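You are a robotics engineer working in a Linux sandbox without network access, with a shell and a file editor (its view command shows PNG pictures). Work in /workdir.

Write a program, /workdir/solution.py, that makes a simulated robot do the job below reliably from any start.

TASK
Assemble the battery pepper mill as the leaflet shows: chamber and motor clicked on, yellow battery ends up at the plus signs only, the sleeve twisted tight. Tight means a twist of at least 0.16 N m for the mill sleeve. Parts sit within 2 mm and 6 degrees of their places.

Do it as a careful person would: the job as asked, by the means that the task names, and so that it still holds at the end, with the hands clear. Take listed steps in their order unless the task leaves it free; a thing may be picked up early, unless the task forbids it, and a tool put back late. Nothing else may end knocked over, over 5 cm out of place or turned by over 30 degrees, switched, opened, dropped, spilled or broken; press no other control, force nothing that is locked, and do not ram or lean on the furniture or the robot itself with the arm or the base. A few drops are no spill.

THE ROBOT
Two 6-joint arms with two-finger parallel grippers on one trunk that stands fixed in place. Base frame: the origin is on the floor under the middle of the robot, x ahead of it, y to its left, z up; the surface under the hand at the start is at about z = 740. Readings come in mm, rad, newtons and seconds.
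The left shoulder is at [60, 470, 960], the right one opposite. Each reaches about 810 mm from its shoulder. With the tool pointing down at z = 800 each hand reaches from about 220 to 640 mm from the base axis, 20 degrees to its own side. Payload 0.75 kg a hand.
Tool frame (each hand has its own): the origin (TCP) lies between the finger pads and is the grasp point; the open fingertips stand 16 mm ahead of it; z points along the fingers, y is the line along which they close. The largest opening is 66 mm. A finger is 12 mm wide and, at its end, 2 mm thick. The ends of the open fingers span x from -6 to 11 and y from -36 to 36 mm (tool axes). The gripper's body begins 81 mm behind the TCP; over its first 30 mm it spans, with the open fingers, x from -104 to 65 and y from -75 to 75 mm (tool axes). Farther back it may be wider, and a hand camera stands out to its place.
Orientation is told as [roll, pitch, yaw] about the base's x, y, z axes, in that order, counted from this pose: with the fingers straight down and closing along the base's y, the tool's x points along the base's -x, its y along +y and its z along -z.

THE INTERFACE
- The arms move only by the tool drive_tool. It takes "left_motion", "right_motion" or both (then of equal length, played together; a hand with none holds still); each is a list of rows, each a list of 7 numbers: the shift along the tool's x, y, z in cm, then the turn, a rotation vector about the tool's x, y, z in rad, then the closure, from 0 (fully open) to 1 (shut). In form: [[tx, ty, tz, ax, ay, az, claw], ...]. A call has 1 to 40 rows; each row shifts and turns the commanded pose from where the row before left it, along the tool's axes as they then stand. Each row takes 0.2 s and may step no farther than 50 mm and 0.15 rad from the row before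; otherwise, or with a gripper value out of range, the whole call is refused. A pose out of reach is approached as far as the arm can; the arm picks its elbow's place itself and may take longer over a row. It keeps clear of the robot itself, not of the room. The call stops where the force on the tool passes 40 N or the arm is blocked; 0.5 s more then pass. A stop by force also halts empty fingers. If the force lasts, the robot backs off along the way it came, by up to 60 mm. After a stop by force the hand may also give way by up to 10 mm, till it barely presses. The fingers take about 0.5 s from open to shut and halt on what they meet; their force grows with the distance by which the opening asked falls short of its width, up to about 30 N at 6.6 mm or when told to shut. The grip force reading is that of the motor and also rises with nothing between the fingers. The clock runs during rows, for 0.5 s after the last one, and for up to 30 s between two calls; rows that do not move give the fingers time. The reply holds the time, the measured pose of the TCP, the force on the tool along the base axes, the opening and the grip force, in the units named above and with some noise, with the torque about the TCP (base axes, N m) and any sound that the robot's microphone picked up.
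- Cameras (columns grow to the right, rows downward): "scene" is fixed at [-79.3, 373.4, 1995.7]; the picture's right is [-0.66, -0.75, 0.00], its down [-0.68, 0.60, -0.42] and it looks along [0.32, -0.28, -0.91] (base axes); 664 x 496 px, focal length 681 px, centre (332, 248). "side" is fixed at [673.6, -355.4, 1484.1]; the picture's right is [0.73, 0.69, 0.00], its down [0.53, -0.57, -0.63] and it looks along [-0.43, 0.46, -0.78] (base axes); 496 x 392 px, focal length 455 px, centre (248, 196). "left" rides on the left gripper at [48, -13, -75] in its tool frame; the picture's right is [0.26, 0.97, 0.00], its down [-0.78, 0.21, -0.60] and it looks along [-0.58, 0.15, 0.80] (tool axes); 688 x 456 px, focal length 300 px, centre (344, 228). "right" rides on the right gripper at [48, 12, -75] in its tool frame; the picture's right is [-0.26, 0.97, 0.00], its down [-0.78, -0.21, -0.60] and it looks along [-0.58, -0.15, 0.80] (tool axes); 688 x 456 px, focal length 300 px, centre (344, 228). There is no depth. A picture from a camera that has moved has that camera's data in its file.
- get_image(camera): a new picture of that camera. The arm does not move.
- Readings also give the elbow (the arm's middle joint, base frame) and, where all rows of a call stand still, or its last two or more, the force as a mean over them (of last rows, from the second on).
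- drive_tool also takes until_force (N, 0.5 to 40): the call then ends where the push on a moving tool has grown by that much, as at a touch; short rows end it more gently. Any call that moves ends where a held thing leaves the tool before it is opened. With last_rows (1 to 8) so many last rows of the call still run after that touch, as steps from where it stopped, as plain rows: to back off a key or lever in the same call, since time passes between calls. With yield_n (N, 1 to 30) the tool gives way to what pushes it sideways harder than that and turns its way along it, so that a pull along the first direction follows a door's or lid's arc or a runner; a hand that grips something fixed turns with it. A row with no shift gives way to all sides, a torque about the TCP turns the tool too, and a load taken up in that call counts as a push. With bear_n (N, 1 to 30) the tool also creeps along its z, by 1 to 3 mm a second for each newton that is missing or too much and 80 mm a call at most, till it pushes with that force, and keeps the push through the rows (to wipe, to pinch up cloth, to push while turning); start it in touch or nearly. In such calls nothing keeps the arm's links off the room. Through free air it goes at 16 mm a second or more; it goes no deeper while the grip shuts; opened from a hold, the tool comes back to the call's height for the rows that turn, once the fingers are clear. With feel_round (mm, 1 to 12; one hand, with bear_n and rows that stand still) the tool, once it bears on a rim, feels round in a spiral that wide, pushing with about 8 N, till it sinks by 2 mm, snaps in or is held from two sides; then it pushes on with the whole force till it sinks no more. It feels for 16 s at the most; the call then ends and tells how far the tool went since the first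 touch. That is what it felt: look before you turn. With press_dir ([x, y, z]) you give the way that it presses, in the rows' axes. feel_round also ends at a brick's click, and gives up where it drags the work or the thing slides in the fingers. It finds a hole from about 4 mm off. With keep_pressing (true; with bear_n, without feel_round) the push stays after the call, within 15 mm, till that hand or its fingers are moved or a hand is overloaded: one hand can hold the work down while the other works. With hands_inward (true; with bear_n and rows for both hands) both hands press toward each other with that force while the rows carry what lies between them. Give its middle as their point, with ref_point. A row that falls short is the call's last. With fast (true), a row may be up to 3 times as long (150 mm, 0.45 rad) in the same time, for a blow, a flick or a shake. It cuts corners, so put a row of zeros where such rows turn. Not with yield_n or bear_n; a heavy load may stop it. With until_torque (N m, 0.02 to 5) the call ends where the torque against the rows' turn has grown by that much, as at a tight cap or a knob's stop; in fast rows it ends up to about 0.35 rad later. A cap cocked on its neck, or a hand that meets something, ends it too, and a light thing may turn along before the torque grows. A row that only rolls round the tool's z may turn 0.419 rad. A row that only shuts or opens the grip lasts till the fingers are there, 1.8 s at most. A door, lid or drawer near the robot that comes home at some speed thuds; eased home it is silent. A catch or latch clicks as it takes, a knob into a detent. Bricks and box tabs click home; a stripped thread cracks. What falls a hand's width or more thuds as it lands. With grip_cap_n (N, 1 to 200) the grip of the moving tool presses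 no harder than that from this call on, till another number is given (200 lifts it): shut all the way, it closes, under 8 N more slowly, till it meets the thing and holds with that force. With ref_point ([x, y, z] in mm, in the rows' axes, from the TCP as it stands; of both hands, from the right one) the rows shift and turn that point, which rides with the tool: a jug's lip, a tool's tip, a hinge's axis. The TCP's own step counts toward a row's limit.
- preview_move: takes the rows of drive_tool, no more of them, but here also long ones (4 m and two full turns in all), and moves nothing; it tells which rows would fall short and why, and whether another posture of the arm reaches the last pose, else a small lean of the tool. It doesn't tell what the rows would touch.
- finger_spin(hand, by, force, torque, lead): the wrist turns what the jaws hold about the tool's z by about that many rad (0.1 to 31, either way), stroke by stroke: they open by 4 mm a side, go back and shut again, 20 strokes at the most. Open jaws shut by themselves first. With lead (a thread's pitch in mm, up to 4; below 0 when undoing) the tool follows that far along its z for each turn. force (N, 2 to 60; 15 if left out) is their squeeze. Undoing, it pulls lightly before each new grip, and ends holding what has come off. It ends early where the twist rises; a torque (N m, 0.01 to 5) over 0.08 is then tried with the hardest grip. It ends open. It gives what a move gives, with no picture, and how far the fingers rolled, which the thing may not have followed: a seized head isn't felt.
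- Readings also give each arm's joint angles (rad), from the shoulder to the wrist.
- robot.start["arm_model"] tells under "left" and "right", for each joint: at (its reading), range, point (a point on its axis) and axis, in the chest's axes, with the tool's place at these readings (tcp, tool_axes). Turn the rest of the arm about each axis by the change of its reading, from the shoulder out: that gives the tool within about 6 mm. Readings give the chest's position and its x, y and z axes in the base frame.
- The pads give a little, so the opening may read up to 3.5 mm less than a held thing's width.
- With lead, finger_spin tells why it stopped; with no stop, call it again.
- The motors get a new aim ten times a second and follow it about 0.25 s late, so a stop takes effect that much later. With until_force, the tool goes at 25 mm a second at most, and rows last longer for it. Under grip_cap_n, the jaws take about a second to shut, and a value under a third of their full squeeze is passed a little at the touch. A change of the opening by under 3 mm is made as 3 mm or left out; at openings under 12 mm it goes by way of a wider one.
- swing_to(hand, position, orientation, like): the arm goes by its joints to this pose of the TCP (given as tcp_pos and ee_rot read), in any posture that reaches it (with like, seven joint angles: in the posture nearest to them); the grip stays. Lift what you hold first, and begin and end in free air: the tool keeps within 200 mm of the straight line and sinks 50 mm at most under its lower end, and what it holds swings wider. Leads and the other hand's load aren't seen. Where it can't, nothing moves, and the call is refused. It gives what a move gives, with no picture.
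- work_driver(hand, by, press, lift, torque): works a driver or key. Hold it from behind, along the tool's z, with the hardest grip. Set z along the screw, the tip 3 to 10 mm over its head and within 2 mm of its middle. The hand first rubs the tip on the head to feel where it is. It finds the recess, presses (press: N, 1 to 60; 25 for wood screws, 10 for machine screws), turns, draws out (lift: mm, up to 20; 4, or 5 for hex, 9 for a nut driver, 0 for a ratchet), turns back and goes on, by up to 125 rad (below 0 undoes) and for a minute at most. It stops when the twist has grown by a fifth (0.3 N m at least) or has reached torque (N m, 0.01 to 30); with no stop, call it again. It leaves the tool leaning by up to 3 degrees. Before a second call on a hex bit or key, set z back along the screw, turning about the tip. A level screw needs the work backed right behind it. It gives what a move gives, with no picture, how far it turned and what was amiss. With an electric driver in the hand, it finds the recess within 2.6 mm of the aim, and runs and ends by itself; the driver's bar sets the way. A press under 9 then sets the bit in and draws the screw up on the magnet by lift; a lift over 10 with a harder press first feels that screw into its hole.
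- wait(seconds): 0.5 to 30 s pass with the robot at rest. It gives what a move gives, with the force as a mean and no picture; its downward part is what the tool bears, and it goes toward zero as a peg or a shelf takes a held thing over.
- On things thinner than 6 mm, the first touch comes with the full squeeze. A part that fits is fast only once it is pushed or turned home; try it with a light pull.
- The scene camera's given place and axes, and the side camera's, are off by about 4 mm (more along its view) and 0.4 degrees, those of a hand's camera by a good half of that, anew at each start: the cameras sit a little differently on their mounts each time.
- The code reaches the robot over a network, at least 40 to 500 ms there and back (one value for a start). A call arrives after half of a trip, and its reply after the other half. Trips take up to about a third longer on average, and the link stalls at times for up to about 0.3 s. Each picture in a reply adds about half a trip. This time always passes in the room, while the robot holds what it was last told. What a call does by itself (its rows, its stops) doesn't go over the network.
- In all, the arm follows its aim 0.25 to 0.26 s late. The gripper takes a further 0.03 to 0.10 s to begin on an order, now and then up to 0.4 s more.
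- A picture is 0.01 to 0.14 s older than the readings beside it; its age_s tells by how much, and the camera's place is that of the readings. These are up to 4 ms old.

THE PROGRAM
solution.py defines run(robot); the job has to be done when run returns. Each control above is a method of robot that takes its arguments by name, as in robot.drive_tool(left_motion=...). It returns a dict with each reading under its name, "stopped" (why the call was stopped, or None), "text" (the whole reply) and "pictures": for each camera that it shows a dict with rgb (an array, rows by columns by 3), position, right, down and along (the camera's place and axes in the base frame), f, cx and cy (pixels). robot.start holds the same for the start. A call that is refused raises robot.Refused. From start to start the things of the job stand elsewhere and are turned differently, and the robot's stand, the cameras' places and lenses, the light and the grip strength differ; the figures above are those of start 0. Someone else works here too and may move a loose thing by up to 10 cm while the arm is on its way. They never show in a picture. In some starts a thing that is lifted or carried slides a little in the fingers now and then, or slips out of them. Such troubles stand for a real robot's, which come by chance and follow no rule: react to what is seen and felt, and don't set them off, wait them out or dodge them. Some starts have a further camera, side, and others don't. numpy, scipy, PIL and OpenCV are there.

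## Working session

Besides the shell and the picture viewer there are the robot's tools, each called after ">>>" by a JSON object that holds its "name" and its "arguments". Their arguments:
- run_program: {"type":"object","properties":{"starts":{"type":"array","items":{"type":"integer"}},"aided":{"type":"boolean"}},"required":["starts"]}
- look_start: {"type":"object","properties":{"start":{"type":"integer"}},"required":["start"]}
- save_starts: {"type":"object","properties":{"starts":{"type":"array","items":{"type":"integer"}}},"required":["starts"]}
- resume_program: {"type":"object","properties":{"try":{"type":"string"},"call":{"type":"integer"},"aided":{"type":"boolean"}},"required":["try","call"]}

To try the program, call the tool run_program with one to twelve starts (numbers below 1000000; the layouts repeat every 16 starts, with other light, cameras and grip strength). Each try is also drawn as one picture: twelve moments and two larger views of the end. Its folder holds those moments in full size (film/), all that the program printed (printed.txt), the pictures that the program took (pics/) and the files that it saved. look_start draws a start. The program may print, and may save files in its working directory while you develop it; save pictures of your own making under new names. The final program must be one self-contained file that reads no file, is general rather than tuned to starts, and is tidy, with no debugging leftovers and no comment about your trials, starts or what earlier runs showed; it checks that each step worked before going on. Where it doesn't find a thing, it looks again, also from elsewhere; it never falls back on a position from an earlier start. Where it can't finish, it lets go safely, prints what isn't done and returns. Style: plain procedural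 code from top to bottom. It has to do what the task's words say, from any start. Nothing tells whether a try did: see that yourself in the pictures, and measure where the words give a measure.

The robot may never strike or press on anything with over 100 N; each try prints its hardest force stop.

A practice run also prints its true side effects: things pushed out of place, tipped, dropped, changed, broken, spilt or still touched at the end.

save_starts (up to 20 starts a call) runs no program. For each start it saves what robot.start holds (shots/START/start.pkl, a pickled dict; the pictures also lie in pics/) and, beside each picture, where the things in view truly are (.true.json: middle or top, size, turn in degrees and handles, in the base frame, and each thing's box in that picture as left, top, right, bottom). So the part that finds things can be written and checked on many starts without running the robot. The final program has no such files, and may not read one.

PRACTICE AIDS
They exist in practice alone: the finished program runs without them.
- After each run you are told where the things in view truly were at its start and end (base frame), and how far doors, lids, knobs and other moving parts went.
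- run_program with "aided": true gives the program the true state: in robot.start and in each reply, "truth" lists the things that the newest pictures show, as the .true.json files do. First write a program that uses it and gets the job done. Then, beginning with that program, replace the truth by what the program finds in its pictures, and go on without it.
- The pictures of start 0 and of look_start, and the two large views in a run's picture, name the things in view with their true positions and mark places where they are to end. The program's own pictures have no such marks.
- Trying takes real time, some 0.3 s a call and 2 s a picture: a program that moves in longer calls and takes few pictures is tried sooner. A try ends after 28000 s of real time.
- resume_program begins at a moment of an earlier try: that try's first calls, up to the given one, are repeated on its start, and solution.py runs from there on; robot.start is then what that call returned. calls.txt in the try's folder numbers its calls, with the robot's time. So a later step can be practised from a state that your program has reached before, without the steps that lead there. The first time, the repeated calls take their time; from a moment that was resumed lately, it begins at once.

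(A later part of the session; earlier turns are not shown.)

```bash
cd /workdir && cat dev/src/j_grip.py
```

```text
# ---------------------------------------------------------------- the mill

# The parts in the order of the leaflet.
ORDER = [FOOT, RING, SHAFT, CHAMBER, MOTOR, BATTERY, BATTERY, BATTERY, BATTERY, SLEEVE]
# For each part: the height of its lower end over the foot's, and the heights over that at which it first
# has to be in line, at which it meets its opening, and to which it has to come while it is held.
SEATS = {RING: (25, 16, 16, 11), SHAFT: (25, 16, 16, 0), CHAMBER: (34.2, 49, 7, 0), MOTOR: (72, 11, 7, 0),
         BATTERY: (141, 39, 36, 30), SLEEVE: (86, 113, 91, 0)}
THREAD_LENGTH = 3.0


def on_mill(shape):
    return next((part for part in WORLD.mill if part.shape is shape), None)


def seat_on(foot, shape, well=None):
    """Where a part belongs over the foot. The batteries for the minus wells go in upside down."""
    height, clear, entry, release = SEATS[shape]
    seat = new_part(shape, foot.pos + height * foot.rot[:, 2], foot.rot)
    if shape is BATTERY:
        seat.pos += on_mill(MOTOR).rot @ (WELLS[well] * [1, 1, 0])
        seat = seat if well in PLUS_WELLS else flipped(seat)
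    seat.clear, seat.hover, seat.entry, seat.release = clear, clear + 25, entry, release
    return seat


def next_seat():
    count, shape = len(WORLD.mill), ORDER[len(WORLD.mill)]
    return seat_on(WORLD.mill[0], shape, WORLD.wells[count - ORDER.index(BATTERY)] if shape is BATTERY else None)


# ---------------------------------------------------------------- choosing a grip

WIDTH = {FOOT: 52, RING: 26, SHAFT: 11, CHAMBER: 52, MOTOR: 45.6, BATTERY: 14, SLEEVE: 52}
# For each part: the heights at which it may be held, the best one first, and how far ahead of the TCP
# that point may then lie.
GRIPS = {FOOT: ((21,), (5,)), RING: ((14.5,), (11.5,)), SHAFT: ((35.5,), (11, 14)), CHAMBER: ((35,), (5,)),
         MOTOR: ((50, 65, 80, 95, 25), (4, 10)), BATTERY: ((25.2, 28.2, 22.2, 38, 12), (12.3, 13.8)),
         SLEEVE: ((85, 105, 65, 118, 25), (4, 10))}
# These parts drop into place by themselves once their ends are in. For each: the least and an ample gap
# between the fingers and the mill.
DROPPING = {RING: (-2, 2), BATTERY: (0, 3)}
AZIMUTHS = np.radians(np.arange(0, 360, 10))


def opening_for(shape):
    return min(WIDTH[shape] + 24, FULL_OPENING)


def new_grip(shape, lean, roll, height, reach):
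    """A way to hold a part, as its pose in the tool frame. At lean 0 the fingers come from over its top."""
    rot = tool_axes(0.0, np.pi / 2 - lean, roll)
    grip = new_part(shape, [0, 0, reach] - height * rot[2], rot.T)
    grip.reach = reach
    return grip


def grips(shape):
    """All ways to hold a part, each with how well it is liked. A big part should not point at the hand's camera."""
    heights, reaches = GRIPS[shape]
    for lean, roll, height, reach in itertools.product(np.radians(steps(0, 180, 15)), (0, np.pi), heights, reaches):
        grip = new_grip(shape, lean, roll, height, reach)
        grip.pos[0] += PAD_MIDDLE
        skin = grip.pos + shape.skin @ grip.rot.T
        in_the_way = shape.height > 100 and abs(grip.rot[:, 2] @ unit(camera_mount('left')[0] * [1, 0, 1])) > 0.9
        if min(solid_distance(solid, skin).min() for solid in BODY) > 8 and (lean > 0 or roll == 0):
            balance = 1 / (1 + ((height - heights[0]) / 35) ** 2)
            yield (1 - 0.1 * lean) * balance * 0.5 ** (in_the_way + reaches.index(reach)), grip


def stand_off(grip):
    """How far the hand has to draw back for its fingertips to be well clear of the part."""
    skin = grip.pos + grip.shape.skin @ grip.rot.T
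    return FINGERTIP - skin[np.abs(skin[:, 0]) < 20, 2].min(initial=grip.reach) + 24


def way_out(grip, rot):
    """The shift that takes open fingers clear of a part that they have put on the mill."""
    return 40 * UP if grip.shape is BATTERY else -stand_off(grip) * rot[..., 2]


def tool_poses(grip, pos, rot):
    """Poses of the tool that go with a grip and the part's pose, turned all round the part's axis."""
    axes = rot @ about(2, AZIMUTHS) @ grip.rot.T
    return pos - axes @ grip.pos, axes


def ease(hand, pos, rot, shifts):
    """How comfortably (up to 1) the arm takes tool poses and these shifts from them, and the postures."""
    q = np.array([inverse(hand, pos + shift, rot) for shift in [0] + shifts])
    comfort = np.minimum(ramp(leeway(q), 0.03, 0.3), ramp(q[..., 2], 0.45, 1.0)).min(axis=0)
    return np.where(np.abs(q - q[0]).max(axis=(0, 2)) < 0.9, comfort, 0), q


def roominess(hand, postures, limits, width, ignore):
    """From 0 to 1: how the gaps round an arm in some postures compare with the least and the ample ones."""
    gaps = [clearance(hand, q, width, ignore=ignore, other=parked(OTHER[hand])) for q in postures]
    return np.sqrt(np.minimum.reduce([ramp(gap, *limit) for gap, limit in zip(gaps, limits)]))


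def table_options(hand, grip, place, ignore, least=0.0):
    """For each azimuth: how good a grip is to take a part from a place, or to set it down there (0: no good).

    Also gives the postures at the place, drawn back from it, and lifted.
    """
    pos, rot = tool_poses(grip, place.pos + 2 * UP * bool(grip.hand), upright_to(place.rot[:, 2]))
    value, q = ease(hand, pos, rot, [-stand_off(grip) * rot[..., 2], 40 * UP])
    value *= ramp(-rot[:, 2, 2], 0, 0.4) * (1 - ramp(np.abs(rot[:, 2, 1]), 0.1, 0.7))
    good = value > least
    value[~good] = 0
    if good.any():
        value[good] *= roominess(hand, [q[0, good], q[:2, good].mean(axis=0), q[1, good]],
                                 [(-0.5, 8), (3, 10), (8, 18)], opening_for(grip.shape), ignore)
        if grip.shape is BATTERY:
            value[good] *= roominess(hand, [q[0, good]], [(0.5, 1.5)], WIDTH[BATTERY], ignore)
    return value, q


def seat_options(hand, grip, seat, ignore, least=0.0):
    """For each azimuth: how good a grip is to bring a part to its seat.

    Also gives the postures at the seat, hovering over it, and drawn away from it.
    """
    pos, rot = tool_poses(grip, seat.pos + seat.release * UP, seat.rot)
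    value, q = ease(hand, pos, rot, [(seat.hover - seat.release) * UP, way_out(grip, rot)])
    good = value > least
    value[~good] = 0
    if good.any():
        tightest = DROPPING.get(grip.shape, (-1.5 if grip.hand else 0.5, 6))
        value[good] *= roominess(hand, q[:, good], [tightest, (8, 18), (5, 15)], WIDTH[grip.shape] + 5, ignore)
    return value, q


def ways_for(options, place, ignore):
    """The ways to hold a part at a place, the best first: (value, hand, grip)."""
    ways = [(liking * options(hand, grip, place, ignore)[0].max(), hand, grip)
            for liking, grip in grips(place.shape) for hand in HANDS]
    ways = [(value * (1 - whim), hand, grip) for (value, hand, grip), whim in zip(ways, whims(len(ways))) if value > 0]
    return sorted(ways, key=lambda way: -way[0])


def takes(part, ignore):
    return [(1.0, part.hand, part)] if part.hand else ways_for(table_options, part, ignore)


def best_way(ways, options, goal, ignore, least=0.0):
    """Of some ways to hold a part, the best one that also serves at a goal: (value, hand, grip)."""
    best = (least, None, None)
    for value, hand, grip in ways:
        if value > best[0]:
            value *= options(hand, grip, goal, ignore, best[0] / value)[0].max()
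            best = max(best, (value, hand, grip), key=lambda way: way[0])
    return best


def choose(hand, value, q, task):
    """The best of the options that the arm can get to; it goes there. Gives the option's index."""
    worth = value * (1 - whims(len(value))) - np.nan_to_num(sweep(q, posture(hand))) / 20000
    for i in np.argsort(-np.where(value > 0, worth, -9))[:4]:
        path = plan_path(hand, q[i]) if value[i] > 0 else None
        if path:
            take_path(hand, path)
            return i
    raise Trouble(f'the {hand} hand finds no way to {task}')


# ---------------------------------------------------------------- room on the table

def room_at(points, ignore):
    """The level distance from some points to the nearest thing that stands or lies on the table."""
    things = [part.pos + part.shape.skin @ part.rot.T for part in WORLD.parts if part not in ignore and not part.hand]
    things = np.concatenate(things + [post.corners for post in WORLD.posts] + [np.zeros((1, 3))])
    room = norm(points[..., None, :2] - things[:, :2]).min(axis=-1)
    return np.minimum.reduce([room] + [solid_distance(stand, points) for stand in WORLD.stands])


def level_room(points):
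    """The distance from some points to the nearest edge of a board."""
    edges = ndimage.maximum_filter(WORLD.floor, 3) != ndimage.minimum_filter(WORLD.floor, 3)
    return CELL * ndimage.distance_transform_edt(~edges)[cells(points)]


def floor_spots(low, high, step):
    spots = grid_points(low, high, step, [0.0]).reshape(-1, 3)
    spots[:, 2] = WORLD.floor[cells(spots)]
    return spots


def table_places(part, hands):
    """Free, level places within the reach of some hands to set a part down at, standing or lying."""
    shape, spots = part.shape, floor_spots((260, -225), (490, 400), 15.0)
    worth = np.minimum(room_at(spots, [part]), 110) + np.minimum(level_room(spots), 15 + shape.height / 2)
    worth -= 0.15 * norm(spots[:, :2] - [360, 80])
    worth -= 2 * (np.min([norm(spots - SHOULDER[hand]) for hand in hands], axis=0) - 640).clip(min=0)
    worth -= (170 - norm(spots - mill_site(part).pos)).clip(min=0)
    for _ in range(6):
        spot = spots[worth.argmax()]
        worth[norm(spots - spot) < 70] = -np.inf
        for axis in [UP] * (shape is not BATTERY) + list(heading(AZIMUTHS[::3], 0 * AZIMUTHS[::3]).T):
            place = new_part(shape, spot + resting_height(shape, axis) * UP - axis * shape.height / 2, upright_to(axis))
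            skin = place.pos + shape.skin @ place.rot.T
            if room_at(skin, [part]).min() > 25 and level_room(skin).min() > 6:
                yield place


def stopover(part, onward):
    """The best way to take a part to a place on the table: (value, hand, grip, place).

    Onward is a function that tells how good a place is for going on from there.
    """
    ways, best = takes(part, [part]), (0.0, None, None, None)
    for place in table_places(part, {way[1] for way in ways}) if ways else ():
        value, hand, grip = best_way(ways, table_options, place, [part], best[0])
        if hand:
            best = max(best, (min(value, onward(place)), hand, grip, place), key=lambda way: way[0])
            if best[0] > min(0.7 * ways[0][0], 0.3):
                break
    return best


def stopover_toward(part, options, goal):
    """The best stopover for a part that is then to be taken on to a goal."""
    arrivals = ways_for(options, goal, [part])
    return stopover(part, lambda place: best_way(arrivals, table_options, place, [part])[0])


TURNER, HOLDER = 'left', 'right'
TURNING_GRIP = new_grip(SLEEVE, 0.0, 0.0, 105, 4)
HOLDING_GRIPS = [new_grip(MOTOR, np.radians(lean), 0.0, 3, 5) for lean in (80, 75, 70)]


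def mill_worth(spots, ignore):
    """From 0 to 1: how good some spots are for the mill to stand at, for both arms' reach and for room."""
    value = np.ones(len(spots))
    for hand, grip in ((TURNER, TURNING_GRIP), (HOLDER, HOLDING_GRIPS[1])):
        pos, rot = tool_poses(grip, spots[:, None] + SEATS[grip.shape][0] * UP, np.eye(3))
        rot = np.tile(rot, (len(spots), 1, 1))
        comfort = ease(hand, pos.reshape(-1, 3), rot, [-stand_off(grip) * rot[..., 2]])[0]
        value = np.minimum(value, comfort.reshape(len(spots), -1).max(axis=1))
    for part in WORLD.parts:
        if part.shape in (MOTOR, BATTERY, SLEEVE) and part not in ignore and not part.hand:
            value *= 0.2 + 0.8 * ramp(norm(spots - middle(part)), 80, 100 if part.shape is MOTOR else 125)
            for end in middle(part) + np.outer([-80, 80], part.rot[:, 2]) if part.shape is BATTERY else ():
                value *= 0.2 + 0.8 * ramp(norm(spots - end), 55, 80)
    value *= ramp(norm(spots[:, :2] - [340, 100]), 500, 0) * ramp(spots[:, 0], 230, 300)
    return value * ramp(room_at(spots, ignore), 32, 65) * ramp(level_room(spots), 25, 36)


def mill_site(*ignore):
    """The foot, if it stands well where it is, or else the best place for it."""
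    if WORLD.mill:
        return WORLD.mill[0]
    feet, spots = loose_parts(FOOT), floor_spots((285, 20), (450, 200), 10.0)
    worth = mill_worth(spots, [*feet, *ignore])
    for foot in feet:
        if foot.rot[2, 2] > 0.995 and not foot.hand:
            if mill_worth(foot.pos[None], [foot, *ignore])[0] >= min(0.5, 0.7 * worth.max()):
                return foot
    return new_part(FOOT, spots[worth.argmax()], np.eye(3))
```

```bash
cd /workdir && cat dev/src/n_search.py dev/src/o_main.py; cat dev/g1.py; cat dev/src/z_dev.py
```

```text
# ---------------------------------------------------------------- searching the table

WANTED = [SLEEVE, FOOT, MOTOR, BATTERY, BATTERY, BATTERY, BATTERY, RING, CHAMBER, SHAFT]


def missing():
    """The shapes of the parts whose places are not known, the most telling ones first."""
    shapes = list(WANTED)
    for part in WORLD.parts:
        shapes.remove(part.shape)
    return shapes


def survey():
    """Pictures of the table from both hands. Each further survey is taken from somewhat other places."""
    rng, views = np.random.default_rng(WORLD.surveys), []
    scatter = np.array([25, 25, 0, 10, 3, 10]) * (WORLD.surveys > 0)
    WORLD.surveys += 1
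    for hand in HANDS:
        park(OTHER[hand])
        if not ARM[hand].held:
            set_opening(hand, FULL_OPENING)
        for pose in rng.normal(SURVEY, scatter):
            for rise in (0, 40, 80, 120):
                q = mirrored_posture(hand, pose + [0, 0, rise, 0, 0, 0])
                path = leeway(q) > 0.02 and clearance(hand, q, load=ARM[hand].held)[0] > 25 and plan_path(hand, q)
                if path:
                    take_path(hand, path)
                    views.append(steady_look(hand))
                    break
        park(hand)
    return views


def mill_views(views):
    return best_views(WORLD.mill[-1], views, others_than(*WORLD.mill), 5)


def find_mill(views, volume):
    """Fits the mill to a survey: where it was, or else wherever something as red as its foot stands.

    A mill that is not found and has nothing clicked on it yet is looked for as single parts.
    """
    foot, before, best = WORLD.mill[0], states(WORLD.mill), (SURE, None)
    spots = [guess.pos for guess in colour_guesses(FOOT, volume, 8) if abs(guess.rot[2, 2]) > 0.9]
    for shift in [np.zeros(3)] + [(spot - foot.pos) * [1, 1, 0] for spot in spots]:
        recall(before, shift=shift)
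        if locate(WORLD.mill, mill_views(views), NEARBY[:1]):
            best = max(best, (group_score(WORLD.mill), states(WORLD.mill)), key=lambda tried: tried[0])
    recall(best[1] or before)
    if not best[1]:
        if on_mill(CHAMBER):
            raise Trouble('the mill is not to be seen standing on the table')
        WORLD.parts, WORLD.mill = others_than(*WORLD.mill), []


def find_part(shape, views, volume):
    """A missing part: on the mill if it is the next one and is seen there, else the best match on the table."""
    if WORLD.mill and shape is ORDER[len(WORLD.mill)] and (shape is not BATTERY or WORLD.wells):
        part = next_seat()
        if seen_on_mill(part, mill_views(views)) and part.score > SURE + 0.05:
            part.checks = MOST_CHECKS
            return part
    found = candidates(shape, volume, views, WORLD.parts)
    for part in found:
        part.worth -= 0.15 * sum(decoy.shape is shape and norm(middle(decoy) - middle(part)) < 12
                                 for decoy in WORLD.decoys)
    print('DEV found', shape.name, [(middle(p).round().tolist(), round(float(p.worth), 2)) for p in found[:2]])  # DEV
    return max((part for part in found if part.worth > 0.33), key=lambda part: part.worth, default=None)


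def search():
    """Looks over the table, checks that the known parts are in their places, and finds the others."""
    views = survey()
    if not WORLD.calibrated:
        if not calibrate(views):
            for hand in HANDS:
                set_calibration(hand, np.zeros(30))
            raise Trouble('the pictures do not agree well enough to calibrate the arms')
        WORLD.calibrated = True
        find_stands(views)
        find_boards(views)
    find_parts(views)
    WORLD.in_doubt = bool(missing()) and WORLD.surveys < 2
    if missing():
        raise Trouble('not to be seen: ' + ', '.join(shape.name for shape in missing()))


def find_parts(views):
    fine, coarse = (colour_volume(views, AREA_LOW, AREA_HIGH, voxel) for voxel in (3.5, 7))

    def account_for(part):
        take_out(fine, part)
        take_out(coarse, part)
        note_cradle(part)

    for part in others_than(*WORLD.mill):
        if not part.hand:
            if locate([part], best_views(part, views, others_than(part), 5), NEARBY[:1]) and part.score > SURE + 0.05:
                account_for(part)
            else:
                WORLD.parts.remove(part)
    if WORLD.mill:
        find_mill(views, coarse)
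    for part in WORLD.mill:
        account_for(part)
    for shape in missing():
        part = find_part(shape, views, coarse if shape in (FOOT, MOTOR, SLEEVE) else fine)
        if part:
            WORLD.parts.append(part)
            account_for(part)


# ---------------------------------------------------------------- the job

MOST_STEPS, MOST_TROUBLES = 80, 10


def left_to_do():
    todo = [f'put on the {shape.name}' for shape in ORDER[max(len(WORLD.mill), 1):]]
    return todo + ['twist the sleeve tight'] * (not WORLD.tight) + ['click the motor on again'] * WORLD.motor_loose


def next_step():
    unchecked, to_fit = [part for part in WORLD.parts if part.checks], ORDER[len(WORLD.mill):]
    held = [arm.held for arm in ARM.values() if arm.held]
    aslant = [part for part in WORLD.parts if may_roll(part) and part.shape not in to_fit[:1]]
    if any(part.slipping or part.shape not in to_fit[:1] or WORLD.troubles % 4 == 3 for part in held):
        set_down_all()
    elif WORLD.in_doubt or (to_fit and to_fit[0] in missing()):
        search()
    elif aslant and not held and WORLD.securings < 3:
        secure(aslant[WORLD.securings % len(aslant)])
    elif not WORLD.mill:
        set_up_foot()
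    elif unchecked:
        check_seat(unchecked[0])
    elif on_mill(MOTOR) and not WORLD.wells:
        read_labels()
    elif to_fit:
        add_part()
    else:
        tighten()


def clear_hands():
    """Gets both hands into free air. A part that has left the fingers counts as lost."""
    for hand in (HOLDER, TURNER):
        arm = ARM[hand]
        pause()
        if arm.held and not holds(hand, arm.held.shape):
            WORLD.parts.remove(arm.held)
            arm.held, WORLD.in_doubt = None, True
        if not arm.held and arm.claw == 1:
            drive(hand, [arm.read - SAG])
            set_opening(hand, min(arm.width + 24, FULL_OPENING))
        withdraw(hand)
        if arm.adrift:
            park(hand)
            anchor(hand)


def set_down_all():
    for hand in HANDS:
        place = ARM[hand].held and stopover(ARM[hand].held, lambda place: 1.0)[3]
        if place and not attempt(lambda: put_down(hand, place)):
            clear_hands()
        if ARM[hand].held:
            lower_blindly(hand)


def attempt(action):
    """Carries out an action and tells whether it worked; if not, it prints why."""
    try:
        action()
        return True
    except (Trouble, WORLD.robot.Refused, ValueError) as trouble:
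        print(traceback.format_exc()) if not isinstance(trouble, Trouble) else 0; TRACE.clear()  # DEV
        print(f'{WORLD.reply["t"]:.0f} s: {trouble}')
        return False


def run(robot):
    start_arms(robot)
    WORLD.parts, WORLD.mill, WORLD.wells, WORLD.stands, WORLD.posts, WORLD.decoys = [], [], [], [], [], []
    WORLD.surveys = WORLD.securings = WORLD.detours = WORLD.twists = WORLD.troubles = 0
    WORLD.calibrated, WORLD.in_doubt, WORLD.tight, WORLD.motor_loose = False, True, False, False
    WORLD.floor = np.full(grid_points(AREA_LOW, AREA_HIGH, CELL, [TABLE]).shape[:2], TABLE)
    WORLD.rng = np.random.default_rng(0)
    work()


def work():
    for _ in range(MOST_STEPS):
        todo = left_to_do()
        if not todo or WORLD.troubles > MOST_TROUBLES:
            break
        if not attempt(next_step):
            WORLD.troubles += 1
            attempt(clear_hands)
        if len(left_to_do()) < len(todo):
            WORLD.troubles = WORLD.detours = 0
        step_done()  # DEV
    for action in (set_down_all, clear_hands, lambda: park(HOLDER), lambda: park(TURNER)):
        attempt(action)
    print('Not done: ' + ', '.join(left_to_do()) if left_to_do() else 'The mill is assembled and twisted tight.')


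exec(open('dev/load.py').read())
def setup(s):
    n,a,w=undump('dev/cal/%d.pkl'%s); ARM.update(a); vars(WORLD).update(w)
    parts,WORLD.floor,WORLD.stands=undump('dev/cal/f%d.pkl'%s)
    for i,p in enumerate(parts):
        if p.shape is RING and p.rot[2,2]<0: parts[i]=p=flipped(p)
    WORLD.parts=parts; WORLD.posts=[]; [note_cradle(p) for p in parts]
    WORLD.mill=[]; WORLD.decoys=[]; WORLD.in_doubt=False; WORLD.reply={'t':0}; WORLD.wells=[0,1,2,3]; WORLD.troubles=0; WORLD.detours=0; WORLD.rng=np.random.default_rng(0)
    for h in HANDS: ARM[h].read=parked(h); ARM[h].width=66
def nm(h,g):
    if not g: return '--'
    return '%s%d/%g/%.0f'%(h[0],round(np.degrees(np.arccos(-g.rot[2,2]))),g.reach,(np.array([PAD_MIDDLE,0,g.reach])-g.pos)@g.rot[:,2])
if __name__=='__main__':
  for s in map(int,sys.argv[1:]):
    setup(s%16); t=time.time(); foot=[p for p in WORLD.parts if p.shape is FOOT][0]; out='L%d'%s
    for part in [p for p in WORLD.parts if may_roll(p)]:
        v,h,g,pl=stopover_toward(part,seat_options,seat_on(mill_site(part),part.shape))
        out+=' SECURE %s %.2f %s %s t%.0f'%(part.shape.name,v,nm(h,g),pl and (middle(pl).round(),pl.rot[:,2].round(1)),time.time()-t)
        if v>.1: part.pos,part.rot=pl.pos,pl.rot
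    pl=mill_site(); out+=' foot %s'%pl.pos[:2].round()
    if pl is not foot:
        v,h,g=best_way(takes(foot,[foot]),table_options,pl,[foot]); out+=' move %.2f %s'%(v,nm(h,g)); foot.pos,foot.rot=pl.pos,pl.rot
    WORLD.mill=[foot]
    for k in ORDER[1:]:
        seat=next_seat()
        for n in range(3):
            (v,h,g),P=max(((best_way(takes(p,[p]),seat_options,seat,[p]),p) for p in loose_parts(k)),key=lambda x:x[0][0])
            out+='|%s %.2f %s'%(k.name[-3:],v,nm(h,g))
            if v>=0.2: break
            t0=time.time(); d=max(detours(P,seat_options,seat,2*v),key=lambda w:w[0]); out+=' DETOUR %.2f %s %s %s t%.0f'%(d[0],nm(d[1],d[2]),d[4].shape.name,middle(d[3]).round() if d[3] else '',time.time()-t0)
            if d[0]<=2*v: break
            d[4].pos,d[4].rot=d[3].pos,d[3].rot
        P.pos,P.rot=seat.pos,seat.rot; WORLD.mill.append(P)
        if k is MOTOR:
            motor=P; P.rot=about(2,np.random.default_rng(s).random()*np.pi)
            source = SHOULDER['left' if sum(part.pos[1] - motor.pos[1] for part in loose_parts(BATTERY)) > 0 else 'right']
            WORLD.wells = [well for kind in (PLUS_WELLS, MINUS_WELLS) for well in sorted(kind, key=lambda well: (motor.rot @ WELLS[well]) @ (source - motor.pos))]
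    print(out,'t%.0f'%(time.time()-t),flush=True)
# ---------------------------------------------------------------- dev helpers
import pickle, time, base64, zlib
np.set_printoptions(precision=2, suppress=True, linewidth=200)
import builtins, traceback
def print(*a, **k):
    with open('log.txt', 'a') as f: builtins.print(*a, file=f)
class Spy:
    def __init__(self, robot, n=0):
        self.robot = robot; self.start = robot.start; self.Refused = robot.Refused; self.n = n; self.truth = robot.start.get('truth')
    def __getattr__(self, name):
        def call(**kw):
            r = getattr(self.robot, name)(**kw); self.n += 1
            if name == 'get_image' and r.get('truth'): self.truth = r['truth']
            if name != 'get_image':
                std = ('stops so far', 't:', 'left_', 'right_', 'chest', 'left joints', 'right joints', 'truth')
                extra = [l for l in r['text'].split('\n') if not l.startswith(std)]
                if extra: print('   #%d %s %s: %s' % (self.n, name, {k: v for k, v in kw.items() if 'motion' not in k}, ' | '.join(extra)[:600]))
            return r
        return call
VIEWS = []
def slim(v):
    return Record(**{k: x for k, x in vars(v).items() if k in ('camera','f','centre','pos','rot','given_pos','given_rot','reads','widths','hands','tag','n')}, layers={})
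def checkpoint(name):
    w = {k: v for k, v in vars(WORLD).items() if k not in ('robot', 'reply', 'views')}
    dump('ck_' + name, (WORLD.robot.n, ARM, w)); print('CHECKPOINT', name, 'call', WORLD.robot.n, 't', WORLD.reply['t'])
def restore(robot, blob):
    n, arms, w = undump(zlib.decompress(base64.b64decode(blob)))
    ARM.update(arms); vars(WORLD).update(w); vars(WORLD).setdefault('detours',0); WORLD.robot = Spy(robot, n); WORLD.sounds = ''
    take_readings(robot.start if 't' in robot.start else WORLD.robot.wait(seconds=0.5))
_look = look
def look(camera):
    v = _look(camera); v.n = WORLD.robot.n; v.index = len(VIEWS); VIEWS.append(slim(v)); return v
def dump_views(name='views'):
    dump(name, (ARM, VIEWS))

class Pk(pickle.Pickler):
    def persistent_id(self,o):
        if o is Record: return 'Record'
        if isinstance(o,Record) and hasattr(o,'field'): return 'S'+o.name
class Unpk(pickle.Unpickler):
    def persistent_load(self,k):
        return Record if k=='Record' else {s.name:s for s in (FOOT,RING,SHAFT,CHAMBER,MOTOR,BATTERY,SLEEVE)}[k[1:]]
    def find_class(self,m,n):
        return Record if n=='SimpleNamespace' else super().find_class(m,n)
def dump(name,obj):
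    with open(name+'.pkl','wb') as f: Pk(f).dump(obj)
def undump(f):
    import io
    return Unpk(open(f,'rb') if isinstance(f,str) else io.BytesIO(f)).load()
LOUD=True
TRACE=[]
def rel(tag):
    if WORLD.robot.truth:
        T={t['name']:t for t in WORLD.robot.truth}
        if 'motor unit' not in T or 'mill sleeve' not in T: look(HOLDER); T={t['name']:t for t in WORLD.robot.truth}
        print('DEV rel',tag,[(k[-6:],T[k]['yaw'],T[k]['centre'][2]) for k in ('pepper chamber','motor unit','mill sleeve') if k in T], (T['motor unit']['yaw']-T['mill sleeve']['yaw'])%360 if 'motor unit' in T and 'mill sleeve' in T else None)
```

```bash
cd /workdir && cat dev/src/a_head.py dev/src/g_find.py; cat /tmp/a7.py; cat dev/load.py
```

```text
"""Assembles the battery pepper mill.

The program calibrates both arms from their own pictures, finds the parts, and then fits them
one by one in the order of the leaflet. Lengths are in mm and angles in rad, in the base frame.
"""
import itertools

import cv2
import numpy as np
from scipy import ndimage
from scipy.spatial import ConvexHull
from scipy.spatial.transform import Rotation

HANDS = ('left', 'right')
OTHER = {'left': 'right', 'right': 'left'}
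UP = np.array([0.0, 0.0, 1.0])
TABLE, BOARD = 740.0, 750.0


class Record:
    """A plain bundle of named values."""

    def __init__(self, **values):
        vars(self).update(values)


class Trouble(Exception):
    """A step did not work out; the text says what was seen or felt."""


ARM = {}
WORLD = Record()


# ---------------------------------------------------------------- geometry

def unit(v):
    return v / np.linalg.norm(v, axis=-1, keepdims=True)


def norm(v):
    return np.linalg.norm(v, axis=-1)


def turn(vector):
    return Rotation.from_rotvec(vector).as_matrix()


def turn_vector(matrix):
    return Rotation.from_matrix(matrix).as_rotvec()


def about(axis, angle):
    """Rotation matrices about the x, y or z axis (0, 1, 2), for one angle or an array of them."""
    c, s = np.cos(angle), np.sin(angle)
    i, j = (axis + 1) % 3, (axis + 2) % 3
    m = np.zeros(np.shape(angle) + (3, 3))
    m[..., axis, axis] = 1.0
    m[..., i, i], m[..., j, j], m[..., i, j], m[..., j, i] = c, c, -s, s
    return m


def angle_between(a, b):
    return float(np.arctan2(norm(np.cross(a, b)), np.dot(a, b)))


def turn_onto(a, b):
    """The smallest rotation that takes direction a to direction b."""
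    axis = np.cross(a, b)
    if norm(axis) < 1e-9:
        axis = np.cross(a, np.eye(3)[np.argmin(np.abs(a))])
    return turn(unit(axis) * angle_between(a, b))


def aligned(like, axis, target):
    """The axes nearest to some that lay a direction, given in them, along a target direction."""
    return turn_onto(like @ axis, target) @ like


def heading(azimuth, elevation=0.0):
    return np.array([np.cos(azimuth) * np.cos(elevation), np.sin(azimuth) * np.cos(elevation),
                     np.sin(elevation)])


def tool_axes(azimuth, dip, roll):
    """A tool that points to the azimuth, dipping below the level; at roll 0 its camera is below."""
    return about(2, azimuth) @ about(1, np.pi / 2 + dip) @ about(2, roll)


def steps(first, last, spacing):
    return np.linspace(first, last, int(np.ceil(abs(last - first) / spacing)) + 1)


def wrap(angle):
    return (angle + np.pi) % (2 * np.pi) - np.pi


# ---------------------------------------------------------------- finding things on the table

AREA_LOW, AREA_HIGH = np.array([160.0, -480.0]), np.array([740.0, 600.0])
CELL = 2.0
STANDING = (FOOT, RING, SHAFT, CHAMBER)


def mean_colours(views, points, colours):
    """How like each colour some points look, on average over the pictures that show them."""
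    flat = points.reshape(-1, 3).astype(np.float32)
    total, count = np.zeros((len(flat), len(colours)), np.float32), np.full(len(flat), len(views) / 30, np.float32)
    for view in views:
        pixels, depth = project(view, flat)
        index = np.flatnonzero(in_picture(view, pixels, depth))
        columns, rows = np.rint(pixels[index]).astype(int).T
        clear = covered_pixels(view, WORLD.stands)[rows, columns] == 0
        total[index[clear]] += np.dstack([layers(view)[c] for c in colours])[rows[clear], columns[clear]]
        count[index[clear]] += 1
    return {c: (total[:, i] / count / 255).reshape(points.shape[:-1]) for i, c in enumerate(colours)}


def find_stands(views):
    """The leaflets that stand facing the robot, each from a plane of printed points and the paper along it."""
    rng, stands = np.random.default_rng(0), []
    points = WORLD.landmarks[WORLD.landmarks[:, 2] > TABLE + 40]
    WORLD.stands = []
    while len(points) >= 12:
        a, b, c = points[rng.integers(len(points), size=(3, 600))]
        normals = unit(np.cross(b - a, c - a) + 1e-9)
        on_plane = np.abs(normals @ points.T - (normals * a).sum(axis=1, keepdims=True)) < 3
        on_plane &= np.abs(normals @ heading(np.pi, 0.5))[:, None] > 0.88
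        chosen = on_plane[on_plane.sum(axis=1).argmax()]
        printed, points = points[chosen], points[~chosen]
        if len(printed) < 12 or np.ptp(printed[:, 2]) < 60:
            break
        centre = np.median(printed, axis=0)
        normal = np.linalg.svd(printed - printed.mean(axis=0), full_matrices=False)[2][2]
        normal *= np.sign(normal[2])
        across = unit(np.cross(UP, normal))
        rising = np.cross(normal, across) / np.cross(normal, across)[2]
        base = centre - normal * np.dot(centre - printed.mean(axis=0), normal) + (TABLE - centre[2]) * rising
        spots = np.arange(-450.0, 450.0, 5)
        paper = mean_colours(views, base + spots[:, None, None] * across
                             + np.arange(8.0, 40, 4)[:, None] * rising, ['pale'])['pale'].mean(axis=1) > 0.45
        known = np.percentile((printed - base) @ across, [3, 97])
        between = (spots > known[0] - 3) & (spots < known[1] + 3)
        print('DEV stand', len(printed), normal, base.round(), paper[between].mean())  # DEV
        if paper[between].mean() > 0.4:
            runs = ndimage.label(ndimage.binary_closing(paper | between, np.ones(7)))[0]
            ends = spots[runs == runs[np.abs(spots - known.mean()).argmin()]][[0, -1]] + [-5, 5]
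            ridge = max(printed[:, 2].max() + 15 - TABLE, 265) * rising
            stands.append(hull([base + end * across + step for end in ends
                                for step in (-10 * rising, ridge, ridge * [2, 2, 0] - 10 * UP)]))
            points = points[solid_distance(stands[-1], points) > 15]
    WORLD.stands = stands


def cells(points):
    """Indices into the height map."""
    index = np.clip((points[..., :2] - AREA_LOW) / CELL + 0.5, 0, np.array(WORLD.floor.shape) - 1).astype(int)
    return index[..., 0], index[..., 1]


def grid_points(low, high, step, heights):
    return np.stack(np.meshgrid(np.arange(low[0], high[0], step), np.arange(low[1], high[1], step), heights,
                                indexing='ij'), axis=-1)


def find_boards(views):
    """The height map of the table with the boards on it."""
    wood = mean_colours(views, grid_points(AREA_LOW, AREA_HIGH, CELL, [BOARD])[:, :, 0], ['board'])['board']
    wood = cv2.morphologyEx(cv2.morphologyEx((wood > 0.4).astype(np.uint8), cv2.MORPH_CLOSE, np.ones((5, 5))),
                            cv2.MORPH_OPEN, np.ones((7, 7)))
    boards = np.zeros_like(wood)
    for outline in cv2.findContours(wood, cv2.RETR_EXTERNAL, cv2.CHAIN_APPROX_SIMPLE)[0]:
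        box = cv2.boxPoints(cv2.minAreaRect(outline))
        filled = cv2.contourArea(outline) > 0.7 * cv2.contourArea(box)
        if cv2.contourArea(outline) * CELL ** 2 > 80 * 80:
            cv2.fillPoly(boards, [np.rint(box).astype(np.int32) if filled else outline], 1)
    WORLD.floor = np.where(cv2.dilate(boards, np.ones((3, 3))) > 0, BOARD, TABLE)


def find_edge(views):
    """The table's near edge: the line across at which most pictures show a step in tone."""
    grid, jumps = grid_points((160, -250), (370, 450), 4.0, [TABLE])[:, ::4, 0], []
    for view in views:
        (near, depth), (far, _) = (project(view, grid + [x, 0, 0]) for x in (-4, 4))
        shown = in_picture(view, near, depth) & (sample(covered_pixels(view), near) == 0)
        jump = norm(sample(layers(view)['tone'], far) - sample(layers(view)['tone'], near))
        jumps.append(np.where(shown, jump, np.nan))
    strength = np.nanpercentile(np.concatenate(jumps + [np.zeros((len(grid), 20))], axis=1), 30, axis=1)
    print('DEV edge', grid[strength.argmax(), 0, 0], strength.round().astype(int))  # DEV
    WORLD.edge = grid[strength.argmax(), 0, 0]


def note_cradle(part):
    """A battery that lies on a board lies between four posts. They replace those noted there before."""
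    centre, along = middle(part), part.rot[:, 2]
    if part.shape is BATTERY and abs(centre[2] - BOARD - 7) < 4:
        WORLD.posts = [post for post in WORLD.posts if norm(post.corners.mean(axis=0) - centre) > 29]
        WORLD.posts += [hull([centre + a * i * along + b * j * np.cross(UP, along) + c * UP
                              for a in (13, 18.5) for b in (7.5, 13) for c in (-9, 2)])
                        for i in (1, -1) for j in (1, -1)]


def colour_volume(views, low, high, voxel):
    points = grid_points(low, high, voxel, TABLE + voxel * np.arange(0.5, 24 if voxel > 5 else 20))
    return Record(points=points, voxel=voxel,
                  colours=mean_colours(views, points, ['red', 'green', 'yellow', 'steel', 'dark']))


def take_out(volume, part):
    """Removes the colour that a known part accounts for."""
    local = (volume.points - part.pos) @ part.rot
    within = ((np.hypot(local[..., 0], local[..., 1]) < part.shape.radius + 4)
              & (np.abs(local[..., 2] - part.shape.height / 2) < part.shape.height / 2 + 4))
    for colour in volume.colours.values():
        colour[within] = 0


def upright_to(axes):
    """Rotations that take the z axis to these directions."""
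    return about(2, np.arctan2(axes[..., 1], axes[..., 0])) @ about(1, np.arccos(axes[..., 2].clip(-1, 1)))


def resting_height(shape, axes):
    """How high a part's middle lies over its lowest point."""
    rise = axes[..., 2, None]
    return (shape.corners[:, 0] * np.sqrt(1 - rise.clip(-1, 1) ** 2)
            - (shape.corners[:, 1] - shape.height / 2) * rise).max(axis=-1)


def at_rest(shape, centres, axes):
    """The middles of parts with these axes, once they are set down on the table and the boards."""
    down = unit(axes * axes[:, 2:] - UP + [1e-6, 0, 0])
    heights = np.linspace(-0.5, 0.5, 7) * shape.height
    underside = (centres * [1, 1, 0])[:, None] + heights[:, None] * axes[:, None] + 0.9 * shape.radius * down[:, None]
    return np.c_[centres[:, :2], (WORLD.floor[cells(underside)] - underside[..., 2]).max(axis=1)]


def colour_guesses(shape, volume, count):
    """Likely resting poses of a part: its colours have to fill it and to end at its surface."""
    rng = np.random.default_rng(0)
    cloud = rng.uniform(-1, 1, (40000, 3)) * (np.array([shape.radius, shape.radius, shape.height / 2]) + 12)
    heights = cloud[:, 2] + shape.height / 2
    gaps = shape_distance(shape, np.c_[cloud[:, :2], heights])
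    outside = np.abs(cloud[:, 2]) > shape.height / 2
    outside |= norm(cloud[:, :2]) > shape.radius * (shape is not SHAFT)
    fields = [np.maximum.reduce([volume.colours[c] for c in zone[0]]) for zone in shape.zones]
    either = np.maximum.reduce(fields)
    insides = [cloud[(gaps < 0) & (heights > low) & (heights < high)][:40] for _, low, high in shape.zones]
    shell = cloud[outside & (gaps > 5) & (gaps < 12)][:60]

    def scores(centres, axes):
        centres = at_rest(shape, centres, axes)
        start, turns = centres[:, None] - volume.points[0, 0, 0], upright_to(axes)

        def values(field, points):
            index = np.rint((start + points @ turns.transpose(0, 2, 1)) / volume.voxel).astype(int)
            return field[tuple(np.clip(index, 0, np.array(field.shape) - 1).transpose(2, 0, 1))]
        raised = centres[:, 2] - WORLD.floor[cells(centres)] - resting_height(shape, np.rint(axes * UP))
        return (np.prod([values(*zone).mean(axis=1) for zone in zip(fields, insides)], axis=0) ** (1 / len(fields))
                - 0.7 * np.sqrt((values(either, shell) ** 2).mean(axis=1)) - 0.015 * raised.clip(min=0))

    size = max(2, int(1.3 * shape.radius / volume.voxel))
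    peaks = ndimage.uniform_filter(fields[0], size)[:, :, 1:int(45 / volume.voxel)].max(axis=2)
    seeds = volume.points[:, :, 0].reshape(-1, 3)[np.argsort(-peaks.ravel())[:peaks.size // 16]]
    lying = [heading(a) for a in np.arange(16) * np.pi / 8]
    axes = np.array([UP, -UP] + lying + [unit(UP + 0.45 * way) for way in lying[::2]])
    table = np.array([scores(seeds, np.tile(axis, (len(seeds), 1))) for axis in axes])
    best, starts = table.max(axis=0), []
    for _ in range(40):
        i = best.argmax()
        starts += [np.r_[seeds[i], axes[k]] for k in (0, 1, *np.argsort(-table[2:, i])[:5] + 2)]
        best[norm(seeds - seeds[i]) < 6 + shape.radius / 2] = -1
    centres, axes = np.hsplit(np.array(starts), 2)
    value, upright = scores(centres, axes), np.abs(axes[:, 2]) > 0.99
    for step in 0.96 ** np.arange(60):
        tried = (centres + step * (2 + shape.height / 10) * rng.normal(size=centres.shape),
                 unit(axes + 0.14 * step * rng.normal(size=axes.shape) * [1, 1, 0.3] * ~upright[:, None]))
        gain = scores(*tried)
        better = gain > value
        for kept, new in zip((centres, axes, value), tried + (gain,)):
            kept[better] = new[better]
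    centres, guesses = at_rest(shape, centres, axes), []
    rank = value + 0.08 * (axes[:, 2] > 0.99 if shape in STANDING else np.abs(axes[:, 2]) < 0.2)
    while len(guesses) < count and rank.max() > 0.05:
        i = rank.argmax()
        guesses.append(new_part(shape, centres[i] - axes[i] * shape.height / 2, upright_to(axes[i])))
        guesses[-1].colour = value[i]
        near = norm(centres - centres[i]) < 10 + shape.height / 4
        rank[near] -= np.where(axes[near] @ axes[i] > 0.93, 1, 0.04)
    return guesses


def best_views(part, views, others, count=8):
    """The pictures that show most of a part, and from nearest."""
    cloud = middle(part) + 0.6 * part.shape.radius * np.vstack([np.eye(3), -np.eye(3)])
    worth = [visible(view, cloud, others).mean() / norm(view.pos - middle(part)) for view in views]
    return [views[i] for i in np.argsort(worth)[::-1][:count] if worth[i] > 0]


def flipped(part):
    rot = part.rot @ about(0, np.pi)
    return new_part(part.shape, middle(part) - rot[:, 2] * part.shape.height / 2, rot)


def is_resting(part):
    return TABLE - 4 < middle(part)[2] - resting_height(part.shape, part.rot[:, 2]) < BOARD + 4


def candidates(shape, volume, views, known):
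    """Matches for a part that is not among the known ones, the likeliest first."""
    found = []
    for guess in colour_guesses(shape, volume, 24):
        near, swing = best_views(guess, views, known), 3.0 / max(shape.height / 2, shape.radius + 5)
        if not near:
            continue
        fit_part(guess, near, max(2.5, shape.height / 25), swing, known, starts=50)
        twins = [guess]
        if guess.score > 0.12 and shape is not BATTERY:
            twins.append(flipped(guess))
            if shape.height > 2.5 * shape.radius:
                twins += [new_part(shape, twin.pos + way * shape.height / 9 * twin.rot[:, 2], twin.rot)
                          for twin in twins for way in (1, -1)]
            for twin in twins:
                fit_part(twin, near, 2.5, swing, known)
        part = max(twins, key=lambda twin: twin.score * twin.support ** 0.5 * is_resting(twin))
        part.worth = part.score * min(part.support / 150, 1) + 0.2 * guess.colour
        print('DEV guess', shape.name, middle(part), part.rot[:, 2], '%.2f %.2f %d' % (part.score, guess.colour, part.support), [(round(t.score, 2), t.support) for t in twins]) if LOUD > 2 else 0  # DEV
        if is_resting(part):
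            found.append(part)
            if part.worth > (0.78 if shape is RING else 0.52):
                break
    return sorted(found, key=lambda part: -part.worth)


exec(open('dev/load.py').read())
for run in sorted(glob.glob('runs/036_*')+glob.glob('runs/035_*')+glob.glob('runs/034_*')+glob.glob('runs/033_*'),key=lambda r:int(r[-3:])%16):
    try:
        V=load_views(run+'/views.pkl'); load_ck(run+'/ck_1.pkl'); n=undump(run+'/ck_1.pkl')[0]
        V=[v for v in V if v.n<=n]; [place_view(v) for v in V]
        print('L%d'%(int(run[-3:])%16),run[-3:],end=' '); find_edge(V)
    except Exception as e: print(run,repr(e))
import glob,sys,json
sys.path.insert(0,'dev')
for _f in sorted(glob.glob('dev/src/[a-z]_*.py')): exec(compile(open(_f).read(),_f,'exec'))
from mosaic import mosaic
print=builtins.print; LOUD=False
import os
class Lazy(Record):
    @property
    def rgb(self):
        if '_rgb' not in vars(self): self._rgb=np.ascontiguousarray(cv2.imread(self.file)[...,::-1])
        return self._rgb
def pic_file(run,v):
    return pic_list(run)[v.index]
import functools
@functools.lru_cache(None)
def pic_list(run):
    return [f for f in sorted(glob.glob(run+'/pics/*.png'),key=lambda f:int(os.path.basename(f).split('_')[0])) if '/000_' not in f]
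def views_from_pics(run,first=0,last=1e9):
    V=[]
    calls=[int(l.split()[0]) for l in open(run+'/calls.txt') if 'get_image' in l]
    for f,n in zip(pic_list(run),calls):
        h=f[:-4].split('_')[-1]
        if h not in HANDS or not first<n<=last: continue
        d=json.load(open(f[:-4]+'.json')); R=turn(turn_vector(np.array([d['right'],d['down'],d['along']]).T)); P=np.array(d['position'])
        place,axes=camera_mount(h); rot=R@axes.T; cal=ARM[h].calibration; set_calibration(h,np.zeros(30)); lo,hi=JOINT_LOW.copy(),JOINT_HIGH.copy(); JOINT_LOW[:]=-9; JOINT_HIGH[:]=9
        q=inverse(h,P-rot@place,rot); o=parked(OTHER[h]); JOINT_LOW[:]=lo; JOINT_HIGH[:]=hi; set_calibration(h,cal)
        v=Lazy(camera=h,file=f,f=d['f'],layers={},centre=np.array([d['cx'],d['cy']])-.5,given_pos=P,given_rot=R,reads={h:q,OTHER[h]:o},widths={h:66. for h in HANDS},n=n,index=len(V)); place_view(v); V.append(v)
    return V
def load_views(f):
    a,V=undump(f); ARM.update(a); [set_calibration(h,np.r_[x.offset,np.zeros(18),x.mount]) for h,x in a.items() if not hasattr(x,'base')]; V=[v for v in V if v.camera in HANDS]
    for i,v in enumerate(V):
        v.layers={}; v.index=i
        if not hasattr(v,'rgb'): v.__class__=Lazy; v.file=pic_file(os.path.dirname(f),v); place_view(v)
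        if not hasattr(v,'hands'): v.hands={v.camera:(v.tool_pos,v.tool_rot,v.width)}; v.reads={v.camera:v.read}; v.widths={v.camera:v.width}
    return V
def overlay(v,parts,focus=None,n=420,zoom=1.5,g=0.75,size=None):
    focus=focus or parts[0]; p,R=world_pose(focus,v); c,d=project(v,p+R[:,2]*focus.shape.height/2)
    r=(size or zoom*np.hypot(focus.shape.radius,focus.shape.height/2))/max(d,50)*v.f
    M=np.array([[2*r/n,0,c[0]-r],[0,2*r/n,c[1]-r]])
    im=cv2.warpAffine(v.rgb[...,::-1],M,(n,n),flags=cv2.INTER_CUBIC|cv2.WARP_INVERSE_MAP)
    im=np.clip((im/255.)**g*270,0,255).astype(np.uint8)
    for part in parts:
        p,R=world_pose(part,v); P,W,N=model_edges(part.shape,(v.pos-p)@R,max(d,50)/v.f*r/20)[:3]; P=P@R.T+p; Q=P+0.6*N@R.T
        k=~behind_grippers(v,Q)
        for o in parts: k&=~behind_part(o,v,Q)
        for x in (project(v,P[k])[0]-c+r)*n/(2*r):
            if np.abs(x).max()<3000: cv2.circle(im,(int(x[0]*8),int(x[1]*8)),8,(255,255,0) if part is focus else (255,0,255),-1,cv2.LINE_AA,3)
    return im
RUNS={int(f.split('start')[-1])%16:f for f in glob.glob('runs/006_start*')+glob.glob('runs/009_start*')}
def load_survey(s):
    V=load_views(RUNS[s]+'/views.pkl')
    n,a,w=undump('dev/cal/%d.pkl'%s); ARM.update(a); vars(WORLD).update(w); [place_view(v) for v in V]
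    for v in V: v.hands={v.camera:v.hands[v.camera]}
    return V
def truth(s):
    out={}
    for f in glob.glob('shots/%d/pics/*.true.json'%s):
        d=json.load(open(f)); d=d if isinstance(d,list) else d.get('things',d)
        for t in d:
            k=[k for k in ('foot','ring','shaft','chamber','motor','sleeve','leaflet') if t['name'].endswith(k) or t['name']==k+' unit'] or (['battery'] if t['name']=='battery' else [])
            m=t.get('centre')
            if k and all(norm(np.array(m)-x)>2 for x in out.get(k[0],[])): out.setdefault(k[0],[]).append(np.array(m,float))
    return out
SHAPES={s.name:s for s in (FOOT,RING,SHAFT,CHAMBER,MOTOR,BATTERY,SLEEVE)}

def true_things(s):
    out=[]
    for f in glob.glob('shots/%d/pics/*.true.json'%s):
        for t in json.load(open(f))['things']:
            if 'centre' in t and all(t['name']!=o['name'] or norm(np.array(t['centre'])-o['centre'])>2 for o in out): out.append(t)
    return out
NAMES={'mill foot':FOOT,'burr ring':RING,'burr shaft':SHAFT,'pepper chamber':CHAMBER,'motor unit':MOTOR,'battery':BATTERY,'mill sleeve':SLEEVE}
def true_parts(s):
    out=[]
    for t in true_things(s):
        if t['name'] in NAMES:
            sh=NAMES[t['name']]; ax=heading(np.radians(t['yaw']+90),np.radians(90-t['tilt']))
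            out.append(new_part(sh,np.array(t['centre'])-ax*sh.height/2,upright_to(ax))); out[-1].true=np.array(t['centre']); out[-1].t=t
    return out
def load_ck(f):
    n,a,w=undump(f); ARM.update(a); vars(WORLD).update(w); WORLD.reply={'t':0}
```

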